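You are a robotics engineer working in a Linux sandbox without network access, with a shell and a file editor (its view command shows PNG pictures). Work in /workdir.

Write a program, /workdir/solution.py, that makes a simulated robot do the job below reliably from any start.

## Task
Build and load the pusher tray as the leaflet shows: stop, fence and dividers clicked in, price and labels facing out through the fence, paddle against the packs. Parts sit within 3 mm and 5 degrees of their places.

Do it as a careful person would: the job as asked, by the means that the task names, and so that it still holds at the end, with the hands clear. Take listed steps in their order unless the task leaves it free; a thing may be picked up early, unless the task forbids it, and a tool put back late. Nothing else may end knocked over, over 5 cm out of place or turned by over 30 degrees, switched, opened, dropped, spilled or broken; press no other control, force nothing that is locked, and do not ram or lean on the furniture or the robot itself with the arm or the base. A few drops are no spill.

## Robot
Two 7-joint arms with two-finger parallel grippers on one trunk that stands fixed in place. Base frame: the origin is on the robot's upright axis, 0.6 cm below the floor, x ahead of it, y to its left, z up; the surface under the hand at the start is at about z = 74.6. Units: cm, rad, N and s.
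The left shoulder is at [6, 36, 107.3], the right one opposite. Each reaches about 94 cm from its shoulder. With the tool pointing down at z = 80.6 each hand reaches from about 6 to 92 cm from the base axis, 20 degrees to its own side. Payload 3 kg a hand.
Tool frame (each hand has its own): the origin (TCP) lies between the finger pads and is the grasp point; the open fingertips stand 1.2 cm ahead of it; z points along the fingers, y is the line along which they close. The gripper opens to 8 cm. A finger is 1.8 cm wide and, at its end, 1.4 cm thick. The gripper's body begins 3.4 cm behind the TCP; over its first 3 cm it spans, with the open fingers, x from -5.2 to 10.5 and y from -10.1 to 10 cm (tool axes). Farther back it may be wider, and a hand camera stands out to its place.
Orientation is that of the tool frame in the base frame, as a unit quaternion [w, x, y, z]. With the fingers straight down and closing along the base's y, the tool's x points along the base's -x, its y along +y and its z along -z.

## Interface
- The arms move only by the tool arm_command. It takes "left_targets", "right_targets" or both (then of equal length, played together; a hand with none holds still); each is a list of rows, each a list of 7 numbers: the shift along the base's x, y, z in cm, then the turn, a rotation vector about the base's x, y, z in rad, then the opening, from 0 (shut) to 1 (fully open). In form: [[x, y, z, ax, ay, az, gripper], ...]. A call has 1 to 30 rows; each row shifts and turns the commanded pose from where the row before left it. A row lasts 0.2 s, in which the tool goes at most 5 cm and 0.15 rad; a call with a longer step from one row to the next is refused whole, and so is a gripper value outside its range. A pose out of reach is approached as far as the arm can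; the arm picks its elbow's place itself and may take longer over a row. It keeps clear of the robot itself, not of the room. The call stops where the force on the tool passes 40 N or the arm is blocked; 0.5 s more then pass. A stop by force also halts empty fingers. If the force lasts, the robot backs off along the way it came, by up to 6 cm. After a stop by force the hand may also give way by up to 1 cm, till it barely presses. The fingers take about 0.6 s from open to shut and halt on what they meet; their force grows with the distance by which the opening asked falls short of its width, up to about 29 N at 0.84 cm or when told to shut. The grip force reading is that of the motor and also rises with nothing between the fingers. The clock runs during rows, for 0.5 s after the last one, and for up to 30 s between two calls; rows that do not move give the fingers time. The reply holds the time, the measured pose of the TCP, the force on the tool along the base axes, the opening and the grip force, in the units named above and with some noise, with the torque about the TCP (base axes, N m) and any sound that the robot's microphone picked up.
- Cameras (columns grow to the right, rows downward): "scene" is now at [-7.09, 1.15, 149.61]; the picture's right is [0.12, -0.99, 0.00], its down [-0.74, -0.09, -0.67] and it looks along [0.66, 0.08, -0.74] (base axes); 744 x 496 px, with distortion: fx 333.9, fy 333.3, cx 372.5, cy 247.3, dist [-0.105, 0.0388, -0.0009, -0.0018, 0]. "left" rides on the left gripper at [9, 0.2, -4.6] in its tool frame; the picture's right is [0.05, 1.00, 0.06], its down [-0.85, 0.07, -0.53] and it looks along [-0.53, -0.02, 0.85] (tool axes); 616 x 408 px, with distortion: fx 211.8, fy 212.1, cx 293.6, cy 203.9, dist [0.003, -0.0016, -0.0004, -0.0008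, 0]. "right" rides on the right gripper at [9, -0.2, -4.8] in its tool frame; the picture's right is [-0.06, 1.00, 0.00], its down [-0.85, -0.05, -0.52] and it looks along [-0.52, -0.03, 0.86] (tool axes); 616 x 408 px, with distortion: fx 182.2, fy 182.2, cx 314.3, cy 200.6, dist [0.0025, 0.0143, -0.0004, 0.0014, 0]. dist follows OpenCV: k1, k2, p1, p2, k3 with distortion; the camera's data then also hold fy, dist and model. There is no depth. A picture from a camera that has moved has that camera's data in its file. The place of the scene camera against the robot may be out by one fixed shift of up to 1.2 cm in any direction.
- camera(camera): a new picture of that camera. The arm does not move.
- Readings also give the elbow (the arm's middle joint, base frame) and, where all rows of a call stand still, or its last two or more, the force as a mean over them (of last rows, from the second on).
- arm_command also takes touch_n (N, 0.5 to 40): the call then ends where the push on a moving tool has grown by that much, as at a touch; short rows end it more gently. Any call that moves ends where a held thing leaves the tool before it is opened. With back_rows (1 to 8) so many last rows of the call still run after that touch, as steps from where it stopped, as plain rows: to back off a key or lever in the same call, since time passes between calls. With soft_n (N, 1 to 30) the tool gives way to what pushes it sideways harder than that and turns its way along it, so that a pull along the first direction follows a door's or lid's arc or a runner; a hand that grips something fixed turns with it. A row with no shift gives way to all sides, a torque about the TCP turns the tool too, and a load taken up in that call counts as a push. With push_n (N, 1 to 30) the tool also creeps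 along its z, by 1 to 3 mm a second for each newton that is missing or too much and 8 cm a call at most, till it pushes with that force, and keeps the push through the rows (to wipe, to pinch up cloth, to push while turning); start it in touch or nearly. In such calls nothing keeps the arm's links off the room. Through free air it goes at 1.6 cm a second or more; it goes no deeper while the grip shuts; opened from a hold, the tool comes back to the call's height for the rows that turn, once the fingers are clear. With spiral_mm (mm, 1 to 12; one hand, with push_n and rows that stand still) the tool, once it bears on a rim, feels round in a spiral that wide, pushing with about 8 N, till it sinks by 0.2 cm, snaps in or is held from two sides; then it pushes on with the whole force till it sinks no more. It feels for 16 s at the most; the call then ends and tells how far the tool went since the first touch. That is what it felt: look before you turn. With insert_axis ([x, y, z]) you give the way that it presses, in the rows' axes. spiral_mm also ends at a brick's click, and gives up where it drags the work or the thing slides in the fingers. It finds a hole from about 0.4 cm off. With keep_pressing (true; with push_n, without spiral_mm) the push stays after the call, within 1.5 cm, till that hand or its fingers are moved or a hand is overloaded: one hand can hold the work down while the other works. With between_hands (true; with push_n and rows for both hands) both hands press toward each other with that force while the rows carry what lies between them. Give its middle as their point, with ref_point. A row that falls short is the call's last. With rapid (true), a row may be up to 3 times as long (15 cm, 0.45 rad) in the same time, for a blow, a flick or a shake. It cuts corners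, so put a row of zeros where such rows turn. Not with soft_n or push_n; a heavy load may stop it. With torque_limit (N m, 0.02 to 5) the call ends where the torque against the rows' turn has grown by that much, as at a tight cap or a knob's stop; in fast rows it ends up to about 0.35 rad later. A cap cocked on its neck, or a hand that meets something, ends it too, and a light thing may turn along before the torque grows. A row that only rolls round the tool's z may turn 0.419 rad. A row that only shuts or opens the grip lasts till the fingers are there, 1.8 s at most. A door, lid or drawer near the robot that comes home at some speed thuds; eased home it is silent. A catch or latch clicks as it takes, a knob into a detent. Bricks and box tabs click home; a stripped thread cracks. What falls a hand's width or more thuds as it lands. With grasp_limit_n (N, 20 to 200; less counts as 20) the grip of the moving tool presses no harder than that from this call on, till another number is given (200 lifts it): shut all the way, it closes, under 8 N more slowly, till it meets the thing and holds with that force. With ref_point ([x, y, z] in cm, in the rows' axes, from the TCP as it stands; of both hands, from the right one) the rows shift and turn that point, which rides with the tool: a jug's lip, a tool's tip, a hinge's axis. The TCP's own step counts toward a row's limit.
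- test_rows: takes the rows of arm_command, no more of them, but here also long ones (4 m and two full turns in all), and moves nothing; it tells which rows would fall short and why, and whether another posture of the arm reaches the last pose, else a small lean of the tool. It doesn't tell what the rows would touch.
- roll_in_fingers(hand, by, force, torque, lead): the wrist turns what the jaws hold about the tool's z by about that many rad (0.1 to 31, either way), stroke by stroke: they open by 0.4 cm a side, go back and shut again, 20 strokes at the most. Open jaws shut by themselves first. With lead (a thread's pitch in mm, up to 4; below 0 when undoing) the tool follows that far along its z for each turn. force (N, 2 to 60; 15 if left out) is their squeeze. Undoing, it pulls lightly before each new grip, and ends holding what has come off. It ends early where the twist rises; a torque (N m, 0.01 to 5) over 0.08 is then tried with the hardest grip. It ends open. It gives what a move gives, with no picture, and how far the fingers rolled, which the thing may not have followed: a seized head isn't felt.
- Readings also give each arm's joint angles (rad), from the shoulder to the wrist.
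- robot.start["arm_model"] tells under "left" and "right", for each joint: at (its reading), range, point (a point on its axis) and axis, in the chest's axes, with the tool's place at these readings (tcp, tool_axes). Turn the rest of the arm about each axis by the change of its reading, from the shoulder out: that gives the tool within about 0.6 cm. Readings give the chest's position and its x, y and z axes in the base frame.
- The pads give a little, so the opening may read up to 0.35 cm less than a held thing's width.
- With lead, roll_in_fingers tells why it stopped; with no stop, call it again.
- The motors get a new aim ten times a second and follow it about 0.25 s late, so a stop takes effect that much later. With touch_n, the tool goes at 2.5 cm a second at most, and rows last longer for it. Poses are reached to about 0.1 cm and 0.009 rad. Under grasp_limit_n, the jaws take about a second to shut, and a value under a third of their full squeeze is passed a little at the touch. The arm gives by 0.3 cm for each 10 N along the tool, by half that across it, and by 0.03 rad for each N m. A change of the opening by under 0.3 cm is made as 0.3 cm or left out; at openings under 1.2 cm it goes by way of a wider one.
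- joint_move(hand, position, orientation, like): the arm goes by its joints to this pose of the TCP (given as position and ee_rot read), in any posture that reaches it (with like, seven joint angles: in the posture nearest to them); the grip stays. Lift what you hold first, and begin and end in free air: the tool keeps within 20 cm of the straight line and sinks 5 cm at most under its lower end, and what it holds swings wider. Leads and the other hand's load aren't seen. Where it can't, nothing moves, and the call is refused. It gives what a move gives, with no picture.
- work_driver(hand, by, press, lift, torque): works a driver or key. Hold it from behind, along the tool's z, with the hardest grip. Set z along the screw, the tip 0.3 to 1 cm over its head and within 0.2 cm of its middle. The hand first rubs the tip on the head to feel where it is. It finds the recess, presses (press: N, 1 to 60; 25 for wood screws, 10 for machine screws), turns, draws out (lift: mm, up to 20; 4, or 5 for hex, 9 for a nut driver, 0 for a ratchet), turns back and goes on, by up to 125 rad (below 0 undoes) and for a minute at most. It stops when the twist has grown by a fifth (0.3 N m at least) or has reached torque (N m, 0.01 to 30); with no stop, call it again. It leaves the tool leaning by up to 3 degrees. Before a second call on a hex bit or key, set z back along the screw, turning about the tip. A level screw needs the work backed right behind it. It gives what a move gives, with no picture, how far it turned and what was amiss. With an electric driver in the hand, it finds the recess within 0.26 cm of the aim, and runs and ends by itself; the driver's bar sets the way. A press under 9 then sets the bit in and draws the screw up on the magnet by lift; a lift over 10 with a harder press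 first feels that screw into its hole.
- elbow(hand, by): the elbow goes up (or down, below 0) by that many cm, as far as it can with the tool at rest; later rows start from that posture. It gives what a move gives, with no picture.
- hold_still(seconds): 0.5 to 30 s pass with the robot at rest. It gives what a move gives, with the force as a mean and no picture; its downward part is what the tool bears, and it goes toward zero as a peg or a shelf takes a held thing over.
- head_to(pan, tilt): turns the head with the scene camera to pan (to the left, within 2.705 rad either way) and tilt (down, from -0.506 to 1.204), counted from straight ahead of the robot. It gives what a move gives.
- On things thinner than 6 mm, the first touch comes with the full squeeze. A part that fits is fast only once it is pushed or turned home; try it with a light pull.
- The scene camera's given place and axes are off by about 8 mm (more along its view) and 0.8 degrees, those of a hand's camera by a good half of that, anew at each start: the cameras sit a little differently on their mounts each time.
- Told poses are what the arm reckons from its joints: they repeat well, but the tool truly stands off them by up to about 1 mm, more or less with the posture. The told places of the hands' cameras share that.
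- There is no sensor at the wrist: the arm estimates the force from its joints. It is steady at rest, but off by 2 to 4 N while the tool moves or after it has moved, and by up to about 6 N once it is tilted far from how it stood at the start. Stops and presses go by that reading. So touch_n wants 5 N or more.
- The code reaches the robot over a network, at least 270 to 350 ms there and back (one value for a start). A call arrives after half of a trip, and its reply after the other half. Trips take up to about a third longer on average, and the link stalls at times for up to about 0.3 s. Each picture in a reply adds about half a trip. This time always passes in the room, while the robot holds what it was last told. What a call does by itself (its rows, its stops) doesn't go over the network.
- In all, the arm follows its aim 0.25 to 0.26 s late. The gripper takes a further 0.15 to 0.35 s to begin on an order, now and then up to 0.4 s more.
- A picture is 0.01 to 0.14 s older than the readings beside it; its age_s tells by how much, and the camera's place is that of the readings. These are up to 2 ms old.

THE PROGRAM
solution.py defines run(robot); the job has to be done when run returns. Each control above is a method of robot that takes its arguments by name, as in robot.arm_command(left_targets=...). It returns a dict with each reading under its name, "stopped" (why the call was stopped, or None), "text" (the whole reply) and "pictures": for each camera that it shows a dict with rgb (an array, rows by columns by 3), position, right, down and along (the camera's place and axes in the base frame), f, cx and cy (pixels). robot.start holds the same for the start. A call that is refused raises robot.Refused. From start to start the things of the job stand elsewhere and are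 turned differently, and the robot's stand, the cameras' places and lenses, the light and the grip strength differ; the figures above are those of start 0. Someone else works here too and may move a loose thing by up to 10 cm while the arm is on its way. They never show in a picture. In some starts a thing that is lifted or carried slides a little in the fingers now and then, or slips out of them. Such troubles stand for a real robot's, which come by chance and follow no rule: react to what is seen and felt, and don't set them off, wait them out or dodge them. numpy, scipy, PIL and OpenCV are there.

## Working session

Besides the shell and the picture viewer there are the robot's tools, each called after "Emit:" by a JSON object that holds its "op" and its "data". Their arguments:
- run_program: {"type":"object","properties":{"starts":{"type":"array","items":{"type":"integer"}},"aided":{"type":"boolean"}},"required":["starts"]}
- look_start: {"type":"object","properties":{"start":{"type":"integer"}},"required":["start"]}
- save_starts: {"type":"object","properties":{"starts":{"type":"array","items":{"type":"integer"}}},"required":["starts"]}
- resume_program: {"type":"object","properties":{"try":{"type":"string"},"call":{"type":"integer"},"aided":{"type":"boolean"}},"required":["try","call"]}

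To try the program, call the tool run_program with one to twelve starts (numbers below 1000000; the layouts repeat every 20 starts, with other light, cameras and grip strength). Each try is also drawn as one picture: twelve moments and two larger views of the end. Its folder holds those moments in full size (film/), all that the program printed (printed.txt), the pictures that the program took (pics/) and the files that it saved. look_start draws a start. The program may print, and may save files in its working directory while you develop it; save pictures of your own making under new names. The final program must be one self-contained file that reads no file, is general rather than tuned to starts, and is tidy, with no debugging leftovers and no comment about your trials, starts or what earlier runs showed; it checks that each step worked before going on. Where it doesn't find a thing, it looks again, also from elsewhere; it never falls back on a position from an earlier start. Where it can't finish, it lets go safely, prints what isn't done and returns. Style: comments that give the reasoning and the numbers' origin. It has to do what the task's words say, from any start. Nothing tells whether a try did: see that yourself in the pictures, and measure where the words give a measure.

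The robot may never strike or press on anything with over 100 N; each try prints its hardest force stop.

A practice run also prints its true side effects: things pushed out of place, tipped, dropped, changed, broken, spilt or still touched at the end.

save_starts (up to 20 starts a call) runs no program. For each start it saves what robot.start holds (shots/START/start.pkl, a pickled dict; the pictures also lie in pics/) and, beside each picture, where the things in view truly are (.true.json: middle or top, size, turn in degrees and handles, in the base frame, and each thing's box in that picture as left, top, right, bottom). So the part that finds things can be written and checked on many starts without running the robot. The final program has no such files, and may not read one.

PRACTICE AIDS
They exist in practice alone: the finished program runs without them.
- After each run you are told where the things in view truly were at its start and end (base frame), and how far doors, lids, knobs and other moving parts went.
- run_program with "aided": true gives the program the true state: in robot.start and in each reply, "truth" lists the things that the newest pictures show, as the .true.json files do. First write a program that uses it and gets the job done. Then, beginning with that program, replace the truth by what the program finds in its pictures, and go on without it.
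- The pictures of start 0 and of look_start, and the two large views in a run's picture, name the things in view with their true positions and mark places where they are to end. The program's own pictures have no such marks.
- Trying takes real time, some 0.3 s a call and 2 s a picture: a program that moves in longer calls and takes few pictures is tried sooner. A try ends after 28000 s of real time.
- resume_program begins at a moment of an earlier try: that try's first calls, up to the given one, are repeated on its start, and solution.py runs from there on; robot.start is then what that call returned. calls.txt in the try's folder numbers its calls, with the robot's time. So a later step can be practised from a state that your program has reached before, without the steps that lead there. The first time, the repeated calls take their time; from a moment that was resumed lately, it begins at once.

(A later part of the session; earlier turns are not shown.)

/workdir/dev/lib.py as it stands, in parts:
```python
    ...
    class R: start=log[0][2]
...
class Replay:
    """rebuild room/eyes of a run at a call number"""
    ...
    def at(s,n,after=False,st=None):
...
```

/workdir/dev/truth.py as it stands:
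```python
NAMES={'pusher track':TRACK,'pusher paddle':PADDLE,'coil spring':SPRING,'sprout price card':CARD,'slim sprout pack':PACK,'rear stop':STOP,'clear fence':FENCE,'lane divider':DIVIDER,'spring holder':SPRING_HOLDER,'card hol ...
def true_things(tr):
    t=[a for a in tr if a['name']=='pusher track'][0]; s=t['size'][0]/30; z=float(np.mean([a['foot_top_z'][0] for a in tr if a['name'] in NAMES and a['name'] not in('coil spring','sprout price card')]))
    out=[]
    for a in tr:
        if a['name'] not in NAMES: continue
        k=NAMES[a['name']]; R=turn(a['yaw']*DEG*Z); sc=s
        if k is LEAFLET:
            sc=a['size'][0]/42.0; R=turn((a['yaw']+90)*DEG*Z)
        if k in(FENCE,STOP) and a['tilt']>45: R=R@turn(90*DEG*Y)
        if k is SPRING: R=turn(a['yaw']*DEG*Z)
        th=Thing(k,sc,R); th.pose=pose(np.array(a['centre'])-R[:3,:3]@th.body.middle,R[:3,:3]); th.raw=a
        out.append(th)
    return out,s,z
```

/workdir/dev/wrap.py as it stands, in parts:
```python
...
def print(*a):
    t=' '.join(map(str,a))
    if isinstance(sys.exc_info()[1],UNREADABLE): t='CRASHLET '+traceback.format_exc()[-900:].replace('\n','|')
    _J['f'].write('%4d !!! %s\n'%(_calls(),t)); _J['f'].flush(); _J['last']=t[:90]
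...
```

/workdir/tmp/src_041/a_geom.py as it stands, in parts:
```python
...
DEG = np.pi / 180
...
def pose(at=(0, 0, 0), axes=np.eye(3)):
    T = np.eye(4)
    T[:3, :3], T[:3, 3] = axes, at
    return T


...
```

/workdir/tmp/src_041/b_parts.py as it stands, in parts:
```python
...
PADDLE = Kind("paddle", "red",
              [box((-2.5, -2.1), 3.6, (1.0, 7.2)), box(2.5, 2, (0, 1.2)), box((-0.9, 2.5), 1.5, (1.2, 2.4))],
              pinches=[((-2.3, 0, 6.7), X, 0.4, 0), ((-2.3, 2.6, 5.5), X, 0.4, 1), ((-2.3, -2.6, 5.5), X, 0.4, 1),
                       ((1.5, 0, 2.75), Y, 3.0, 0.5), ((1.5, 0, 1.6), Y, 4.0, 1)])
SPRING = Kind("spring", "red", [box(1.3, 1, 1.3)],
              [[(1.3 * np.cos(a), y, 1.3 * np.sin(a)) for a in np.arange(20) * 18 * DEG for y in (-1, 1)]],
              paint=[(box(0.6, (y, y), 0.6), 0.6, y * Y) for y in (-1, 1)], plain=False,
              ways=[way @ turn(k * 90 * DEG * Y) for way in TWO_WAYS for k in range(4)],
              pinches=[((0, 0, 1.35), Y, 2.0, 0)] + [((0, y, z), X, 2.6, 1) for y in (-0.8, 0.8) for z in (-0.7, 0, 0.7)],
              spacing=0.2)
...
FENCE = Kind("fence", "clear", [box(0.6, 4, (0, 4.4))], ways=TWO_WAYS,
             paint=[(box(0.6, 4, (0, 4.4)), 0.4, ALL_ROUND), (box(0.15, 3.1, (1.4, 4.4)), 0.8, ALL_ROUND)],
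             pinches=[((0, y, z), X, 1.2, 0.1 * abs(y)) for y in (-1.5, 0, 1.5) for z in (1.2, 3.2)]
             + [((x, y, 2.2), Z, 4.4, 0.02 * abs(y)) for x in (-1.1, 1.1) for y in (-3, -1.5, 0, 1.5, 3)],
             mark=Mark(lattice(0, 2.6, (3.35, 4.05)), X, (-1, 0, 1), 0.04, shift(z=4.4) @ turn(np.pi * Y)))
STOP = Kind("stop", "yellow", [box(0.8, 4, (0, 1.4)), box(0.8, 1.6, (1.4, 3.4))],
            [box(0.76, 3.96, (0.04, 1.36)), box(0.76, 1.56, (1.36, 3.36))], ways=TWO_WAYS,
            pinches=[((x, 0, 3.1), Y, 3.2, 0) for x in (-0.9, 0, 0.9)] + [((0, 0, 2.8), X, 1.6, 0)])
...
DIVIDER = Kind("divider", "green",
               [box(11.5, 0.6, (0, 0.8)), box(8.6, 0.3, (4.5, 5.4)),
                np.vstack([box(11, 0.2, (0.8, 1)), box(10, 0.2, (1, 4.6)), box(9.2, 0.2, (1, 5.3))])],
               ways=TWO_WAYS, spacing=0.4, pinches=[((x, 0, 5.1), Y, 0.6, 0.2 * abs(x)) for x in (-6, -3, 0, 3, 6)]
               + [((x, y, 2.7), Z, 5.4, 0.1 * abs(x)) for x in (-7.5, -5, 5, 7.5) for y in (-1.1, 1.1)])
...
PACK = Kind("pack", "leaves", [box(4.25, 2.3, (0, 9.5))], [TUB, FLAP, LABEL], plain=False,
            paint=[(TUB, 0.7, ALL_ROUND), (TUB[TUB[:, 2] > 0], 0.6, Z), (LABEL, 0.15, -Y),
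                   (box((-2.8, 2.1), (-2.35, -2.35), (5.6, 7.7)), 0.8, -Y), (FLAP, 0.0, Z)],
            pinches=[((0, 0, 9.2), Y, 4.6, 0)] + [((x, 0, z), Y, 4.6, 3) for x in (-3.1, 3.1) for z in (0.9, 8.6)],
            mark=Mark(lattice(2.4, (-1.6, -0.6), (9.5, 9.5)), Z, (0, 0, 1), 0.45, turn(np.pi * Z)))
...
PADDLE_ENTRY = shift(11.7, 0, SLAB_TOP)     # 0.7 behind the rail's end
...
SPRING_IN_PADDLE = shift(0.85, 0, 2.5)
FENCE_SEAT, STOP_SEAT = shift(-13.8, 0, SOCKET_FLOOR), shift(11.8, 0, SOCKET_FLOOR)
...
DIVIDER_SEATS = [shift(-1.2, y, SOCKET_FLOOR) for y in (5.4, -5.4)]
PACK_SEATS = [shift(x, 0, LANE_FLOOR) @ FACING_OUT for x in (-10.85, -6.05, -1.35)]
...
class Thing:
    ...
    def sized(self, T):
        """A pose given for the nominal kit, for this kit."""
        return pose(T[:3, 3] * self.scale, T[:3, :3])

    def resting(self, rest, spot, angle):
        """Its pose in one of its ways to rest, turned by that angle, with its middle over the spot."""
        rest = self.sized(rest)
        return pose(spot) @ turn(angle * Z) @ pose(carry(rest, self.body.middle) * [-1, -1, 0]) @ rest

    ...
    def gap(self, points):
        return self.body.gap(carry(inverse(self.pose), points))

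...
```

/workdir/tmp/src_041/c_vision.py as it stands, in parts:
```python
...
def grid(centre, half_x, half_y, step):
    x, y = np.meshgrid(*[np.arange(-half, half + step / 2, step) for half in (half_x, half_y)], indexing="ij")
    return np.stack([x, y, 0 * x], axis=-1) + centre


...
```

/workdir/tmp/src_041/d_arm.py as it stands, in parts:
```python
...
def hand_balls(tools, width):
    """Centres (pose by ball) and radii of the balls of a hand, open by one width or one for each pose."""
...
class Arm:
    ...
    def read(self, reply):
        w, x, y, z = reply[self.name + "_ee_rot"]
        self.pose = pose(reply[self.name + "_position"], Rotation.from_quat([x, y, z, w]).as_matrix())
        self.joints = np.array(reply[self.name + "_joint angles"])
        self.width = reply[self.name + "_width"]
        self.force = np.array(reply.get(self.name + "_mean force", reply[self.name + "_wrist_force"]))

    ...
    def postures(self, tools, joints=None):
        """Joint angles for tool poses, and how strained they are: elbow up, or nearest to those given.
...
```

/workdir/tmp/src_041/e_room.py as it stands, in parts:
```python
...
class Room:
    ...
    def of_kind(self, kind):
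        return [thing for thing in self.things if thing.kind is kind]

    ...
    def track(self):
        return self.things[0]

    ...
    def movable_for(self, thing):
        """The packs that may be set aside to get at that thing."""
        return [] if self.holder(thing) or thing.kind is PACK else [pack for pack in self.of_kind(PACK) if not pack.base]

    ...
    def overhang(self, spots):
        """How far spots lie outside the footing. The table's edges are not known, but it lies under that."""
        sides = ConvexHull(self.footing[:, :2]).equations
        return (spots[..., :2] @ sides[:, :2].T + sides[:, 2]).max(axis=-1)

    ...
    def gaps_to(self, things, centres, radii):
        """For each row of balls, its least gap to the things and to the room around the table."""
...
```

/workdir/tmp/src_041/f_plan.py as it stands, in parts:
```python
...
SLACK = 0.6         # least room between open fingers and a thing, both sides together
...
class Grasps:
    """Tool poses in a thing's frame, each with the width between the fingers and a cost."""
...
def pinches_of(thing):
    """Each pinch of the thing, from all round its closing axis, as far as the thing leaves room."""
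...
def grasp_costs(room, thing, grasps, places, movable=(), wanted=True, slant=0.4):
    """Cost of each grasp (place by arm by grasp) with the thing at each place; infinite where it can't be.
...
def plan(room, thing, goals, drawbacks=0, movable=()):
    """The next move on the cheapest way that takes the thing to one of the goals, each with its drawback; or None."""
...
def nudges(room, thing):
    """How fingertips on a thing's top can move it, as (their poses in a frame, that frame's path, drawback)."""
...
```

View /workdir/runs/041_start237/film.png

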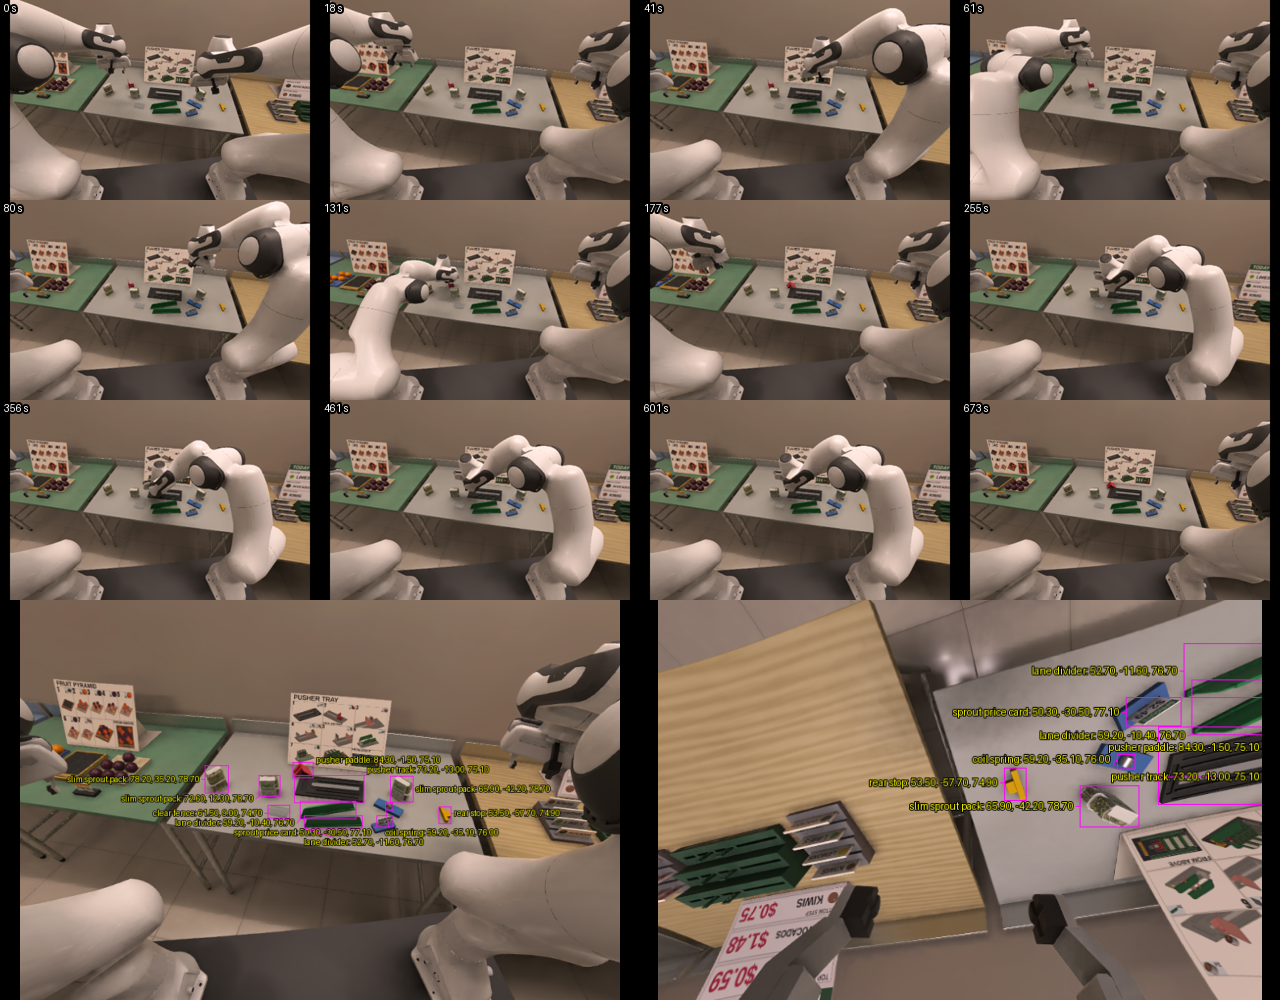

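```bash
cd /workdir && sed -n 75,214p src/f_plan.py; sh dev/n.sh 041:237 59 72 | grep search; python dev/near.py 041:237 paddle 59 72
```

```text
    usable &= gaps > 0.05
    if not usable.any():
        return costs
    place, grasp, centres = place[usable], grasp[usable], centres[usable]
    base = grasps.costs[grasp] + lean[place, grasp] ** 2 + 0.3 / (gaps[usable] + 0.1) + 0.1 / np.maximum(over_table[usable], 0.1)
    for other in movable:
        gaps = room.gaps_to([other], centres, radii)
        base += np.where(gaps < BRUSHING, 1.5 * DETOUR, 0.2 * (FAR - gaps))
    for number, arm in enumerate(room.arms):
        joints, strain = arm.postures(tools[place, grasp])
        links, sizes = arm.balls(tools[place, grasp], joints, 0)
        links, sizes = links[:, len(radii):], sizes[len(radii):]
        gaps = np.minimum(room.gaps_to(room.things, links, sizes), (links[..., 2] - sizes).min(axis=1) - room.table)
        for T in arm.shunned:       # what went wrong once is not tried again while there is another way
            strain += 2 * (np.linalg.norm((tools[place, grasp] - T) * [3, 3, 3, 1], axis=(1, 2)) < 1)
        costs[place, number, grasp] = np.where(gaps > 1, base + 1.5 * strain, np.inf)
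    return costs


def ways_to_take(thing):
    """How the thing may be taken to lie, in its own frame, and at what cost."""
    yield from ((way, 0) for way in thing.kind.ways)
    if thing.kind is CARD:
        # At the very end of the arm's reach the hand has to lean across the card. The fingers
        # then tip the card, and its light holder rocks a little till the card is out.
        pinch = thing.sized(pose(CARD.pinches[0][0]))
        for angle in (-20, -15, -10, -5, 5, 10, 15, 20):
            yield pinch @ turn(angle * DEG * X) @ inverse(pinch), abs(angle) * DETOUR / 5


def plan(room, thing, goals, drawbacks=0, movable=()):
    """The next move on the cheapest way that takes the thing to one of the goals, each with its drawback; or None."""
    holder = room.holder(thing)
    rows = list(pinches_of(thing))
    grasps = Grasps(rows + [(inverse(holder.hold), holder.width, 0)] if holder else rows)
    ways, extra = map(np.array, zip(*ways_to_take(thing)))
    if holder:
        take = np.full((1, 2, len(grasps.tools)), np.inf)
        take[0, room.arms.index(holder), -1] = 0
    else:
        take = grasp_costs(room, thing, grasps, thing.pose @ ways, movable, slant=0.9) + extra[:, None, None]

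    places = goals
    onward = put = grasp_costs(room, thing, grasps, goals, movable) + np.reshape(drawbacks, (-1, 1, 1))
    # A single stop needs only the grasps that work at either end; more stops need them all.
    at_ends = np.isfinite(np.concatenate([take, put])).any(axis=(0, 1))
    for stops, wanted, worth in ((1, at_ends, DETOUR), (3, True, 3 * DETOUR)) if thing.kind is not CARD else ():
        if (take.min(axis=0) + onward.min(axis=0, initial=np.inf)).min() > take.min() + put.min(initial=np.inf) + worth:
            rests = room.resting_places(thing)
            there = grasp_costs(room, thing, grasps, rests, movable, wanted)
            if holder and np.isinf(there[..., -1]).all():
                # It has slid so that the hand would meet the table first: it is let go from just above.
                held = np.arange(len(grasps.tools)) == len(rows)
                there = np.minimum(there, grasp_costs(room, thing, grasps, up(1.5, np.array(rests)), movable, held))
            places, onward = goals + rests, put
            for _ in range(stops):
                remaining = (there + onward.min(axis=0)).min(axis=(1, 2)) + DETOUR
                onward = np.concatenate([put, there + remaining[:, None, None]])

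    total = take.min(axis=0) + onward.min(axis=0, initial=np.inf)
    if np.isinf(total.min()):
        return plan_handover(room, thing, grasps, take[0], put.min(axis=0, initial=np.inf))
    arm, grasp = np.unravel_index(total.argmin(), total.shape)
    way, place, tool = ways[take[:, arm, grasp].argmin()], onward[:, arm, grasp].argmin(), grasps.tools[grasp]
    hand = hand_balls([thing.pose @ way @ tool, places[place] @ tool], grasps.widths[grasp] + SLACK)
    plan.cost = (total.min(), take[:, arm, grasp].min())  # DEV
    return grasps.move(room.arms[arm], grasp, grasp=way @ tool, place=places[place], final=place < len(goals),
                       blockers=[other for other in movable if room.gaps_to([other], *hand).min() < BRUSHING])


def plan_handover(room, thing, grasps, take, put):
    """A divider on its side can't be turned up on the table: one hand holds it up, and the other takes it."""
    gives, gets = [np.isfinite(costs).any(axis=0) for costs in (take, put)]
    if thing.kind is not DIVIDER or not gives.any() or not gets.any():
        return None
    places = [shift(46, y, room.table + 25) @ turn(angle * DEG * Z) for y in (-8, 8) for angle in range(0, 360, 30)]
    give = (take + grasp_costs(room, thing, grasps, places, (), gives, slant=1))[..., gives]
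    get = (put + grasp_costs(room, thing, grasps, places, (), gets))[..., gets]
    takers = hand_balls(grasps.tools[gets], 3)
    clear = [gaps_between(*takers, *hand_balls(tool, OPEN)) > PASSING for tool in grasps.tools[gives]]
    total = give[..., None] + get[:, ::-1, None] + np.where(clear, 0, np.inf)
    for _ in range(600):
        place, number, first, second = np.unravel_index(total.argmin(), total.shape)
        if np.isinf(total.min()):
            break
        plan.cost = (total.min(), 0)  # DEV
        moves = [grasps.move(room.arms[number], np.flatnonzero(gives)[first], place=places[place]),
                 grasps.move(room.arms[1 - number], np.flatnonzero(gets)[second], place=places[place])]
        balls = [m.arm.balls(m.place @ m.grasp, m.arm.postures(m.place @ m.grasp)[0], m.width) for m in moves]
        if gaps_between(*balls[0], *balls[1]) > PASSING:
            return moves[0]._replace(taker=moves[1])
        total[place, number, first] = np.inf
    return None


def nudges(room, thing):
    """How fingertips on a thing's top can move it, as (their poses in a frame, that frame's path, drawback)."""
    if thing.kind is PACK and abs(thing.pose[2, 1]) > 0.8:
        # On its face a pack is too wide for the jaws, but fingertips can roll it over a long edge till it tips, at
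        # about 60 degrees. Its foot skids once the push is 19 degrees off upright. So the tips bear first with their
        # outer side, where the edge's rounding of 0.7 begins, and then with their inner side; at last they go straight down.
        upward, half = np.sign(thing.pose[2, 1]) * Y, thing.body.high - thing.body.middle
        for outward in (X, -X):
            edge, path = thing.pose @ pose(thing.body.middle + half * (outward - upward) - 0.7 * outward,
                                           np.c_[outward, np.cross(upward, outward), upward]), []
            for angle in np.arange(0, 49, 8) * DEG:
                ahead = np.clip(angle, 8 * DEG, 24 * DEG) - angle
                side = shift(0.9 * np.sign(ahead))
                path.append(edge @ turn(angle * Y) @ shift(-0.9, 0, 2 * half[1]) @ side @ turn(ahead * Y) @ inverse(side))
            yield presses_on(np.eye(4), (0, 180), (0,)), path + [up(-far, path[-1]) for far in (0.7, 1.4, 2.1)], 0
    heights = carry(thing.pose, thing.body.corners)[:, 2]
    top, drags = np.r_[thing.middle[:2], heights.max()], []
    lengths = (4,) if room.propped(thing, room.besides(thing)) else (4, 8, 14)      # what it lies on may come along
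    for angle, length in itertools.product(np.arange(0, 360, 20) * DEG, lengths):
        path = [pose(turn(angle * Z)[:3, 0] * far) @ thing.pose for far in np.linspace(0, length, 8)]
        end = carry(path[-1], thing.body.middle)
        gaps, overhang = room.gaps_at(thing, path), room.overhang(end)
        if gaps.min() > min(gaps[0], 0.4) - 0.15 and overhang < max(room.overhang(thing.middle) - 2, -1.5):
            # A hand can turn most freely about half a metre from its shoulder.
            stretch = abs(min(np.linalg.norm((end - arm.shoulder)[:2]) for arm in room.arms) - 50) / 3
            drags.append((path, 4 * DETOUR + room.crowding(thing, path[-1]) - gaps[-1] + max(overhang, 0) + stretch))
    for path, drawback in sorted(drags, key=lambda drag: drag[1])[:4]:
        yield presses_on(inverse(thing.pose) @ pose(top), leans=(-20, 0, 20)), path, drawback


def card_costs(room, card, places, goal):
    """For each place of the card, the cost of taking it to the goal in one move, packs aside."""
    grasps, packs = Grasps(pinches_of(card)), room.of_kind(PACK)
    costs = grasp_costs(room, card, grasps, places, packs) + grasp_costs(room, card, grasps, [goal], packs)
    return costs.min(axis=(1, 2))


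def within_one_reach(room, card, goal):
    return np.isfinite(card_costs(room, card, [card.pose @ way for way, _ in ways_to_take(card)], goal)).any()


def handing_places(room, card, goal):
    """Places for the card's holder from which one hand can take the card to the goal, with their costs."""
    places = room.resting_places(card.base)
    return places, card_costs(room, card, [T @ inverse(card.base.pose) @ card.pose for T in places], goal)
 70 157 search paddle sup 0.67 mer 0.80 err(0.00 0.03 -0.07|180 t134) 
64 [84.3, -1.5, 75.1] [4.8, 6.9, 6.9] 105.0 134 [71.0, 79.2] 74.11
66 [84.3, -1.5, 75.1] [4.8, 6.9, 6.9] 105.0 134 [71.0, 79.2] 74.11
68 [84.3, -1.5, 75.1] [4.8, 6.9, 6.9] 105.0 134 [71.0, 79.2] 74.11
70 [84.3, -1.5, 75.1] [4.8, 6.9, 6.9] 105.0 134 [71.0, 79.2] 74.11
```

```bash
cd /workdir && sed -n 1,44p src/e_room.py; sed -n 60,207p src/e_room.py; sed -n 70,100p dev/lib.py
```

```text
# ---------------------------------------------------------------------------------------------
# Keeping clear
# ---------------------------------------------------------------------------------------------

FAR = 4.0           # gaps wider than this are all alike
PASSING = 2.2       # gap kept at speed: the arm lags behind its aim and rounds corners
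TALLEST = 11.0      # no part of the kit stands higher
LOW = 1.6           # about the height of the track and the holders, on which a falling part may stay


class Room:
    """What is known to be in the way: the table, the things on it and the two arms."""

    def __init__(self, arms, table):
        self.arms, self.table = arms, table
        self.things = []
        self.lost = []          # those of them that have to be sought anew
        self.footing = box((20, 110), 50, (table,))     # the part of the table on which the kit lies
        self.unseen = TALLEST   # until the table is surveyed, a pack may be anywhere

    def other(self, arm):
        return self.arms[self.arms[0] is arm]

    def of_kind(self, kind):
        return [thing for thing in self.things if thing.kind is kind]

    @property
    def track(self):
        return self.things[0]

    def holder(self, thing):
        return next((arm for arm in self.arms if arm.load is thing), None)

    def move(self, thing, to):
        """Note that a thing, with all that sits in it, is now at that pose."""
        for rider in self.things:
            if rider.base is thing:
                self.move(rider, to @ inverse(thing.pose) @ rider.pose)
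        thing.pose = to

    def along(self, thing):
        """How far behind the track's middle the thing is."""
        return (inverse(self.track.pose) @ thing.pose)[0, 3]


    def clashes(self, thing, others):
        """Whether the thing would lie partly inside the table or another thing."""
        points = carry(thing.pose, thing.look.points)
        return points[:, 2].min() < self.table - 0.5 or any(
            (other.look.gap(carry(inverse(other.pose), points)) < -0.35).any() for other in others)

    def propped(self, thing, others):
        """Whether one of the others is near enough to hold the thing off the table."""
        return min(other.gap(carry(thing.pose, thing.body.points)).min() for other in others) < 0.5

    def overhang(self, spots):
        """How far spots lie outside the footing. The table's edges are not known, but it lies under that."""
        sides = ConvexHull(self.footing[:, :2]).equations
        return (spots[..., :2] @ sides[:, :2].T + sides[:, 2]).max(axis=-1)

    def gaps_at(self, thing, places):
        """The gaps that the thing would leave to the others at these places."""
        points = thing.body.points[::5]
        return self.gaps_to(self.besides(thing), np.array([carry(T, points) for T in places]), 0)

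    def resting_places(self, thing):
        """Poses in which the thing can be left on free spots of the table."""
        if thing.kind is CARD:      # it can't be picked off the bare table
            return [holder.pose @ way @ thing.sized(CARD_IN_HOLDER) for holder in self.of_kind(CARD_HOLDER) for way in TWO_WAYS]
        spots = grid(self.footing.mean(axis=0), 40, 60, 1.5).reshape(-1, 3)
        spots = spots[self.overhang(spots) < -1.5]
        room = np.min([t.gap(spots) for t in self.things], axis=0)
        rests = thing.kind.rests[:{PADDLE: 3, FENCE: 3, STOP: 3, PACK: 2, DIVIDER: 2}.get(thing.kind, 1)]
        places = []
        for _ in range(12):
            spot = spots[room.argmax()]
            room[np.linalg.norm(spots - spot, axis=1) < 10] = 0
            places += [thing.resting(rest, spot, angle) for rest in rests for angle in np.arange(0, 360, 30) * DEG]
        return [T for T, gap in zip(places, self.gaps_at(thing, places)) if gap > 2]

    def crowding(self, thing, place):
        """How much the thing would hinder a hand, 10 cm wide to each side, at the other parts."""
        middle = carry(place, thing.body.middle)
        return sum(max(0, 17 - t.gap(middle)) / 2 for t in self.things
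                   if t is not thing and t.kind in (TRACK, PADDLE, SPRING, FENCE, STOP, CARD, DIVIDER))

    def gaps_to(self, things, centres, radii):
        """For each row of balls, its least gap to the things and to the room around the table."""
        x, y, z = np.moveaxis(centres, 2, 0).copy()
        radii = np.broadcast_to(radii, x.shape)
        # There may be a wall right behind the kit, and signs as tall as the leaflet on the next tables.
        low, high = self.footing.min(axis=0), self.footing.max(axis=0)
        aside, height = np.maximum(low[1] - y, y - high[1]), z - self.table
        around = np.minimum(high[0] + 8 - x, np.maximum(height - 30, 0.7 * (height + 11 - aside)))
        gaps = np.minimum(around - radii, FAR)
        within = radii + FAR
        for thing in things:
            corners = carry(thing.pose, thing.body.corners)
            middle, half = (corners.max(axis=0) + corners.min(axis=0)) / 2, np.ptp(corners, axis=0) / 2
            near = np.nonzero((abs(x - middle[0]) - half[0] < within) & (abs(y - middle[1]) - half[1] < within)
                              & (z - middle[2] - half[2] < within))
            gaps[near] = np.minimum(gaps[near], thing.gap(centres[near]) - radii[near])
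        return gaps.min(axis=1)

    def gaps_to_other_arm(self, arm, centres, radii):
        other = self.other(arm)
        return gaps_between(centres, radii, *other.balls(other.pose, other.joints, other.width))

    def passing_gaps(self, arm, tools, joints):
        """Least gaps of the arm, with what it holds, to everything else, for each tool pose."""
        others = self.besides(arm.load)
        centres, radii = arm.balls(tools, joints, max(arm.width, arm.opening))
        gaps = [self.gaps_to(others, centres, radii), self.gaps_to_other_arm(arm, centres, radii),
                (centres[..., 2] - radii).min(axis=1) - self.table - self.unseen]
        if arm.load:
            points = np.array([carry(T @ arm.hold, arm.load.body.points[::3]) for T in tools])
            gaps += [self.gaps_to(others, points, 0), points[..., 2].min(axis=1) - self.table]
        return np.min(gaps, axis=0)

    def route(self, arm, goal):
        """The lowest clear way to the goal: straight up, across by the joints, and straight down.

        Gives the tool poses at both ends of the way across and the postures along it, or None.
        """
        ends, (last, strain) = (arm.aim, goal), arm.postures(goal)
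        if np.isinf(strain[0]):
            return None
        at_ends = self.passing_gaps(arm, ends, [arm.joints, last[0]])
        for height in min(T[2, 3] for T in ends) + np.array([0, 3, 6, 9, 13, 17, 22, 28, 35]):
            (rise, rising), (fall, falling) = arm.climb(arm.aim, height, arm.joints), arm.climb(goal, height)
            # Legs of one radian at most keep the tool as near to their chords as joint_move wants.
            legs = 1 + int(abs(falling[-1] - rising[-1])[:6].max())
            arched = min(rise[-1][2, 3], fall[-1][2, 3]) < height - 1       # an end is too far off to be raised
            keys = np.linspace(rising[-1], falling[-1], 1 + max(legs, 3 * arched))
            if arched:
                keys[1:-1] = [arm.climb(T, height, q)[1][-1] for T, q in zip(arm.forward(keys)[0], keys)][1:-1]
            # So many cm, at most, does the hand move for one radian of each joint.
            count = 1 + int((abs(np.diff(keys, axis=0)) * [80, 80, 60, 60, 35, 35, 12]).max() / 2.5)
            across = np.vstack([np.linspace(a, b, 1 + count)[1:] for a, b in zip(keys, keys[1:])])
            tools, joints = np.array([*rise, *arm.forward(across)[0][:-1], *fall]), [*rising, *across[:-1], *falling]
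            # Near its ends, a way need be no freer than the end itself.
            wanted = np.min([np.minimum(PASSING, gap - 0.3 + 0.12 * np.linalg.norm((tools - end)[:, :2, 3], axis=1))
                             for gap, end in zip(at_ends, ends)], axis=0)
            if (self.passing_gaps(arm, tools, joints) >= wanted).all():
                return rise[-1], fall[-1], keys[1:]
        return None

    def travel(self, arm, goal, then=()):
        """Take the arm to the goal. Tells whether there is a way, and it reaches the poses meant to follow."""
        route = self.route(arm, goal)
        if not route:
            return False
        lifted, over, postures = route
        pace, stopped = 0.5 if arm.load else 0.8, None
        if lifted[2, 3] > arm.aim[2, 3] or not arm.load and abs(arm.width - arm.opening) > 0.3:
            stopped = arm.go(lifted, pace=pace)
        stopped = stopped or arm.swing(postures, over)
        if not stopped and over[2, 3] > goal[2, 3]:
            stopped = arm.go(goal, pace=pace)
        distance, angle = apart(arm.pose, goal)
        if stopped or distance > 1 or angle > 3 * DEG:
            arm.aim = arm.pose
            arm.shunned += [] if stopped else [goal, *then]
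            raise Trouble(stopped or f"the {arm.name} arm fell short")
        return not then or arm.can_follow(then)

    def park(self, arm):
        """If the way is barred, the other arm leaves first; else this one feels its way up."""
        other = self.other(arm)
        for _ in range(4):
            if arm.parked() or self.travel(arm, arm.parking):
                return
            if other.parked() or other.load or not self.travel(other, other.parking):
                arm.feel(shift(z=6) @ arm.aim, step=0.5, force=10)
        raise Trouble(f"the {arm.name} arm has no way out")

    def make_way(self, arm, tools):
        """Park the other arm if it is near any of these tool poses."""
        joints = arm.postures(tools)[0]
        if not self.other(arm).load and self.gaps_to_other_arm(arm, *arm.balls(tools, joints, OPEN)).min() < PASSING:
            self.park(self.other(arm))

    def bring(self, arm, goal, then=()):
        """Travel, with the other arm out of the way; an empty hand may start afresh from its parking place."""
        self.make_way(arm, [goal, *then])
        for first in [None] + [a for a in (self.other(arm), arm) if not a.load]:
            if first:
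                self.park(first)
            if self.travel(arm, goal, then):
                return
        arm.shunned += [goal, *then]
        raise Trouble(f"the {arm.name} arm has no clear way")
            if a.load: R.move(a.load,a.pose@h)
        s.job.seats={R.things[i]:v for i,v in st['seats'].items()}
        return R
    def view(s,n):
        s.n=n; s.arms_at(n); c=s.calls[n][1]['camera']
        v=s.eyes.picture(None if c=='scene' else s.room.arms[c=='right']); v.truth=s.calls[n][2].get('truth'); return v
def edge_crop(v,t,others,size=300,reach=3,pad=14):
    """dots: green found, red not"""
    e=Edges(v,t,others,reach); u0=np.clip(v.project(carry(t.pose,t.body.corners)),0,v.camera.size)
    m=(u0.min(0)+u0.max(0))/2; k=size/((u0.max(0)-u0.min(0)).max()+2*pad)*(1 if v.camera.name=='scene' else -1)
    im=crop(v,[t],size,pad,dots=False)
    if len(e.miss):
        for q,mi,w in zip(v.project(e.points),e.miss,e.weight): cv2.circle(im,tuple(np.round(np.clip(size/2+(q-m)*k,-9,999)).astype(int).tolist()),1,(0,255,0) if w*np.exp(-(mi/.8)**2)>.4 else (255,0,255),-1)
    return im
def survey_views(r):
    end=[x[1] for x in r.states if x[2]=='survey']; end=end[0] if end else len(r.calls)-1
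    R=r.at(end,st=next((x for x in r.states if x[2]=='survey'),None)); ns=[n for n in range(end+1) if r.calls[n][0]=='camera' and r.calls[n][1]['camera']!='scene']
    vs=[r.view(n) for n in ns]
    for v,n in zip(vs,ns): v.n=n
    T={}
    for v in vs:
        for a in v.truth or []: T[(a['name'],tuple(np.round(np.array(a['centre'])/2)))]=a
    return R,vs,(true_things(list(T.values()))[0] if T else None)
def any_survey(d):
    """views, track, true things"""
    if not os.path.exists(d+'/states.pkl'):
        vs,tr=calibrated(d); T={}
        for v in vs:
            for a in v.truth or []: T[(a['name'],tuple(np.round(np.array(a['centre'])/2)))]=a
        return [v for v in vs if v.camera.name!='scene'],tr,true_things(list(T.values()))[0]
    R,vs,tr=survey_views(Replay(d)); return vs[:16],R.track,tr
```

View /workdir/tmp/m.png

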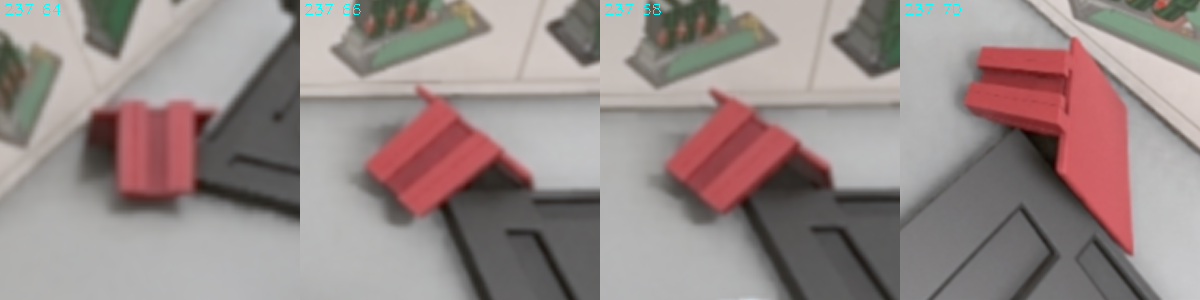

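```bash
cd /workdir && cat > tmp/t52.py <<'E'
exec(open('/workdir/dev/lib.py').read())
r=Replay('041:237'); R=r.at(70,st=[s for s in r.states if s[2]=='reach'][0])
p=R.of_kind(PADDLE)[0]; print(p.pose, R.things[1].pose[:3,3]); print([T[2,:3] for T in PADDLE.rests])
g=Grasps(pinches_of(p)); print(len(g.tools))
c=grasp_costs(R,p,g,[p.pose],R.movable_for(p),slant=.9); print(np.isfinite(c).sum(),c.min())
tools=p.pose@g.tools; cen,rad=hand_balls(tools,g.widths+SLACK)
lean=np.arccos(-tools[:,2,2])/DEG; ot=(cen[...,2]-rad).min(1)-R.table; gp=R.gaps_to([t for t in R.things if t is not p and t.kind is not PACK],cen,rad)
ok=(lean<73)&(ot>.1)
print(ok.sum(),(ok&(gp>.05)).sum())
for i in np.flatnonzero(ok&(gp>.05))[::4]: print(g.widths[i],g.tools[i][:3,3],lean[i].round(),tools[i][:3,2],gp[i].round(1),[a.postures(tools[i])[1][0].round(1) for a in R.arms])
for gr,path,d in nudges(R,p):
    print(path[-1][:3,3]-path[0][:3,3],d,[np.isfinite(grasp_costs(R,p,gr,[T],R.movable_for(p),slant=.7)).sum() for T in path])
E
python tmp/t52.py
```

```text
[[-0.17  0.97  0.18 83.69]
 [ 0.67  0.25 -0.7   0.94]
 [-0.72  0.   -0.69 77.42]
 [ 0.    0.    0.    1.  ]] [ 87.4  -15.91  74.11]
[array([0., 0., 1.]), array([1., 0., 0.]), array([-0.33,  0.94,  0.  ]), array([-0.33, -0.94,  0.  ]), array([-1.,  0.,  0.]), array([-0.64, -0.71, -0.3 ]), array([-0.64,  0.71, -0.3 ]), array([-0.72,  0.  , -0.69])]
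263
0 inf
0 0
[2.   3.46 0.  ] 34.493542234742506 [np.int64(7), np.int64(4), np.int64(0), np.int64(0), np.int64(0), np.int64(0), np.int64(0), np.int64(0)]
[0.69 3.94 0.  ] 34.57988456412084 [np.int64(7), np.int64(5), np.int64(4), np.int64(0), np.int64(4), np.int64(4), np.int64(5), np.int64(7)]
```

```bash
cd /workdir && sed -n 1,58p src/b_parts.py; grep -n -B1 -A22 "^def hand_balls" src/d_arm.py; sed -n 1,32p src/d_arm.py; cat > tmp/t53.py <<'E'
exec(open('/workdir/dev/lib.py').read())
r=Replay('041:232'); 
for kind,seat,step in((PADDLE,PADDLE_ENTRY,'fit_paddle'),(SPRING,None,'fit_spring'),(FENCE,FENCE_SEAT,'click_in'),(STOP,STOP_SEAT,'click_in'),(DIVIDER,DIVIDER_SEATS[0],'put_holder_back'),(PACK,PACK_SEATS[0],'load_front_pack')):
    if len(sys.argv)>1 and kind.name not in sys.argv[1:]: continue
    n=[int(l.split()[0]) for l in open(r.d+'/notes.txt') if 'STEP' in l and step in l][0]
    for i,rest in enumerate(kind.rests):
        R=r.at(n); p=[t for t in R.of_kind(kind)][0]; p.base=None
        goal=R.track.pose@p.sized(seat) if seat is not None else R.of_kind(PADDLE)[0].pose@p.sized(SPRING_IN_PADDLE)
        spots=grid(R.footing.mean(0),15,30,1.5).reshape(-1,3); spots=spots[R.overhang(spots)<-1]; sp=spots[np.min([t.gap(spots) for t in R.things if t is not p],0).argmax()]
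        o=[]
        for ang in(0.3,2.2):
            p.pose=p.resting(rest,sp,ang); t0=time.time()
            m=plan(R,p,[goal@w for w in kind.ways],0,R.movable_for(p)); o.append('%.0f'%plan.cost[0] if m else '--')
        print(kind.name,i,rest[2,:3],o,flush=True)
E
OMP_NUM_THREADS=1 timeout 570 python tmp/t53.py
```

```text
# ---------------------------------------------------------------------------------------------
# The kit. Sizes are those of a kit whose track is 30 cm long; all of its parts grow and shrink
# together, so one scale, measured on the track, fits them to the kit on the table. Each part's
# frame has z up as in the finished tray.
# ---------------------------------------------------------------------------------------------

ALL_ROUND = np.zeros(3)
ONE_WAY = [np.eye(4)]
TWO_WAYS = [np.eye(4), turn(np.pi * Z)]

# A patch, seen along the normal, has a higher tint (by about the contrast) than it would after the flip.
Mark = collections.namedtuple("Mark", "patch normal weights contrast flip")


class Kind:
    """A sort of thing.

    body: the solids that it fills. look: those whose edges show, if they differ.
    paint: how strongly it shows its colour, as (hull, shade, normal) in the order of drawing; a
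    hull with a normal shows from that side only. plain: whether its whole outline is of that colour.
    blot: the radius over which its colour is averaged in a search.
    ways: the turns that leave it as good as before.
    pinches: where the fingers can take it, as (point, closing axis, width, cost).
    mark: what tells it from itself turned round, where its outline does not.
    """

    def __init__(self, name, colour, body, look=None, paint=None, plain=True, blot=1.3, ways=ONE_WAY,
                 pinches=(), mark=None, spacing=0.3):
        self.name, self.colour, self.plain, self.blot = name, colour, plain, blot
        self.ways, self.pinches, self.mark = ways, pinches, mark
        self.paint = paint or [(np.array(hull), 1.0, ALL_ROUND) for hull in look or body]
        self.body = Shape(body, spacing)
        self.look = Shape(look, spacing) if look else self.body
        self.rests = list(self.ways_to_rest())

    def ways_to_rest(self):
        """Poses on a level top at z = 0: one for each face of the hull under the centre of mass."""
        solids = self.body.solids
        centre = np.average([s.corners.mean(axis=0) for s in solids], 0, [s.volume for s in solids])
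        hull, found = Solid(self.body.corners), []
        for i in np.argsort(hull.normals[:, 2]):
            down, offset = hull.normals[i], hull.offsets[i]
            foot = centre - down * (down @ centre + offset)
            slope = np.linalg.norm(np.cross(hull.normals, down), axis=1)
            steady = (hull.normals @ foot + hull.offsets < 1e-4 - 0.15 * slope).all()
            if steady and not any(carry(way, down) @ old > 0.99 for way in self.ways for old in found):
                found.append(down)
                along = unit(np.cross(Y if abs(down[1]) < 0.7 else Z, -down))
                yield shift(z=-offset) @ pose(axes=[along, np.cross(-down, along), -down])


def rail(z):
    """The rail's head, tapered at its rear end."""
    outline = [(-12.9, 1.1), (7.5, 1.1), (8.5, 0.7)]
    return np.array([(x, side * y, height) for x, y in outline for side in (-1, 1) for height in z])


def rounded(x, y, cut, z):
27-
28:def hand_balls(tools, width):
29-    """Centres (pose by ball) and radii of the balls of a hand, open by one width or one for each pose."""
30-    balls = np.vstack([FINGER, FINGER * [1, -1, 1, 1], HAND])
31-    outward = np.repeat([0.5, -0.5, 0], [len(FINGER), len(FINGER), len(HAND)])[:, None] * Y
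32-    tools = np.reshape(tools, (-1, 4, 4))
33-    centres = balls[:, :3] + np.reshape(width, (-1, 1, 1)) * outward
34-    return centres @ tools[:, :3, :3].transpose(0, 2, 1) + tools[:, None, :3, 3], balls[:, 3]
35-
36-
37-def gaps_between(centres, radii, theirs, sizes):
38-    """For each row of one arm's balls, the gap to the other's. The robot itself holds them 2 cm apart."""
39-    mine, big = radii > 0.9, sizes > 0.9
40-    between = cdist(centres[:, mine].reshape(-1, 3), theirs[0, big]) - sizes[big]
41-    return (between.min(axis=1).reshape(len(centres), -1) - radii[mine]).min(axis=1) - 2
42-
43-
44-class Trouble(Exception):
45-    """A step did not go as planned."""
46-
47-
48-class Arm:
49-    """One arm: its model, its latest readings and its moves."""
50-
# ---------------------------------------------------------------------------------------------
# The arms
# ---------------------------------------------------------------------------------------------

OPEN = 8.0                      # the gripper's full opening
ROW_CM, ROW_RAD, ROWS = 4.8, 0.145, 30      # just under what arm_command takes
DOWN = pose(axes=np.diag([-1.0, 1, -1]))    # fingers down, camera toward the robot


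def beads(*strings):
    """Balls (x, y, z, radius) that overlap along each (from, to, radius)."""
    return np.array([(*centre, radius) for a, b, radius in strings
                     for centre in np.linspace(a, b, 1 + int(np.ceil(np.linalg.norm(np.subtract(b, a))
                                                                     / max(radius, 0.9))))])


# The hand as balls in the tool frame; a finger's y counts from its pad.
FINGER = beads(*[((x, 0.3, z), (x, 1.1, z), 0.3) for x in (-0.63, 0, 0.63) for z in (0.93, 0.2)],
               ((0, 0.95, -0.6), (0, 0.95, -0.6), 0.95), ((0, 1.2, -1.7), (0, 1.5, -2.8), 1.15))
HAND = beads(((0, -8.5, -5.4), (0, 8.5, -5.4), 2.1), ((0, -7.5, -9), (0, 7.5, -9), 3.0),       # body
             *[((x, -0.7, z), (x, 0.7, z), 0.7) for x, z in ((-4.6, -5.1), (-4.6, -7.5))],      # rear block
             ((-3.8, 0, -6), (-3.8, 0, -6.8), 1.4),
             *[((x, -0.7, z), (x, 0.7, z), 0.7) for x, z in ((8.55, -5.4), (9.9, -6.8))],       # camera
             ((8.3, 0, -5.9), (9.1, 0, -6.9), 1.2), ((7, 0, -7.6), (4, 0, -8.7), 1.4),
             ((0, 0, -13), (0, 0, -27), 4.7), ((0, -6.8, -13.5), (0, 6.8, -13.5), 2.6))         # wrist


def hand_balls(tools, width):
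    """Centres (pose by ball) and radii of the balls of a hand, open by one width or one for each pose."""
    balls = np.vstack([FINGER, FINGER * [1, -1, 1, 1], HAND])
    outward = np.repeat([0.5, -0.5, 0], [len(FINGER), len(FINGER), len(HAND)])[:, None] * Y
    tools = np.reshape(tools, (-1, 4, 4))Traceback (most recent call last):
  File "/workdir/tmp/t53.py", line 7, in <module>
    R=r.at(n); p=[t for t in R.of_kind(kind)][0]; p.base=None
                 ~~~~~~~~~~~~~~~~~~~~~~~~~~~~^^^
IndexError: list index out of range
```

```bash
cd /workdir && sed -i 's/R=r.at(n);/R=r.at(n,st=[s for s in r.states if s[1]<=n][-1]);/' tmp/t53.py && OMP_NUM_THREADS=1 timeout 570 python tmp/t53.py
```

```text
paddle 0 [0. 0. 1.] ['0', '0']
paddle 1 [1. 0. 0.] ['7', '5']
paddle 2 [-0.33  0.94  0.  ] ['5', '3']
paddle 3 [-0.33 -0.94  0.  ] ['6', '15']
paddle 4 [-1.  0.  0.] ['--', '--']
paddle 5 [-0.64 -0.71 -0.3 ] ['11', '--']
paddle 6 [-0.64  0.71 -0.3 ] ['--', '8']
paddle 7 [-0.72  0.   -0.69] ['--', '--']
spring 0 [0. 0. 1.] ['1', '1']
spring 1 [0. 1. 0.] ['12', '10']
fence 0 [0. 0. 1.] ['1', '1']
fence 1 [1. 0. 0.] ['11', '11']
fence 2 [0. 1. 0.] ['6', '8']
fence 3 [ 0.  0. -1.] ['10', '11']
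stop 0 [0. 0. 1.] ['1', '1']
stop 1 [1. 0. 0.] ['5', '4']
stop 2 [ 0.  0. -1.] ['--', '--']
divider 0 [0. 0. 1.] ['1', '1']
divider 1 [ 0.    1.   -0.07] ['7', '8']
divider 2 [ 0.  0. -1.] ['--', '--']
pack 0 [0. 0. 1.] ['0', '0']
pack 1 [1. 0. 0.] ['4', '3']
pack 2 [0. 1. 0.] ['--', '--']
pack 3 [ 0. -1.  0.] ['--', '--']
pack 4 [-1.  0.  0.] ['2', '2']
pack 5 [ 0.  0. -1.] ['14', '14']
```

```bash
cd /workdir && cat dev/tr.sh; cat > tmp/t54.py <<'E'
import glob,collections
C=collections.Counter();G=collections.Counter();N=0;D=0
for d in sorted(glob.glob('runs/01[2-9]_*')+glob.glob('runs/03[3-9]_*')+glob.glob('runs/04*')):
    try: L=[l.split() for l in open(d+'/notes.txt')]
    except OSError: continue
    N+=1;last=None;any_=0
    for l in L:
        s=' '.join(l)
        if len(l)>3 and l[2]=='grip': last=l[3]; G[last]+=1
        if '!!!' in s and ('left the tool' in s or 'slipped' in s): C[last]+=1;any_=1
    D+=any_
print(N,D,{k:(C[k],G[k]) for k in G})
E
python tmp/t54.py
```

```text
#!/bin/sh
# tr.sh RUN : troubles, compact
for d in /workdir/runs/$1_*; do echo "== ${d##*start}: $(grep '!!!' $d/notes.txt | sed 's/!!! //; s/Trouble: //; s/the //g; s/  */ /g; s/there is no way to take \(.*\) to its place.*/no way \1/; s/stopped in row.*held thing left.*/REAL DROP/; s/\(Not done: [^;]*\).*/\1/' | grep -v 'injected drop' | cut -c1-${2:-70} | paste -sd';')"; done
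89 37 {'paddle': (9, 105), 'spring': (4, 90), 'fence': (13, 181), 'stop': (8, 135), 'price': (0, 72), 'divider': (5, 163), 'pack': (18, 300), 'card': (0, 17)}
```

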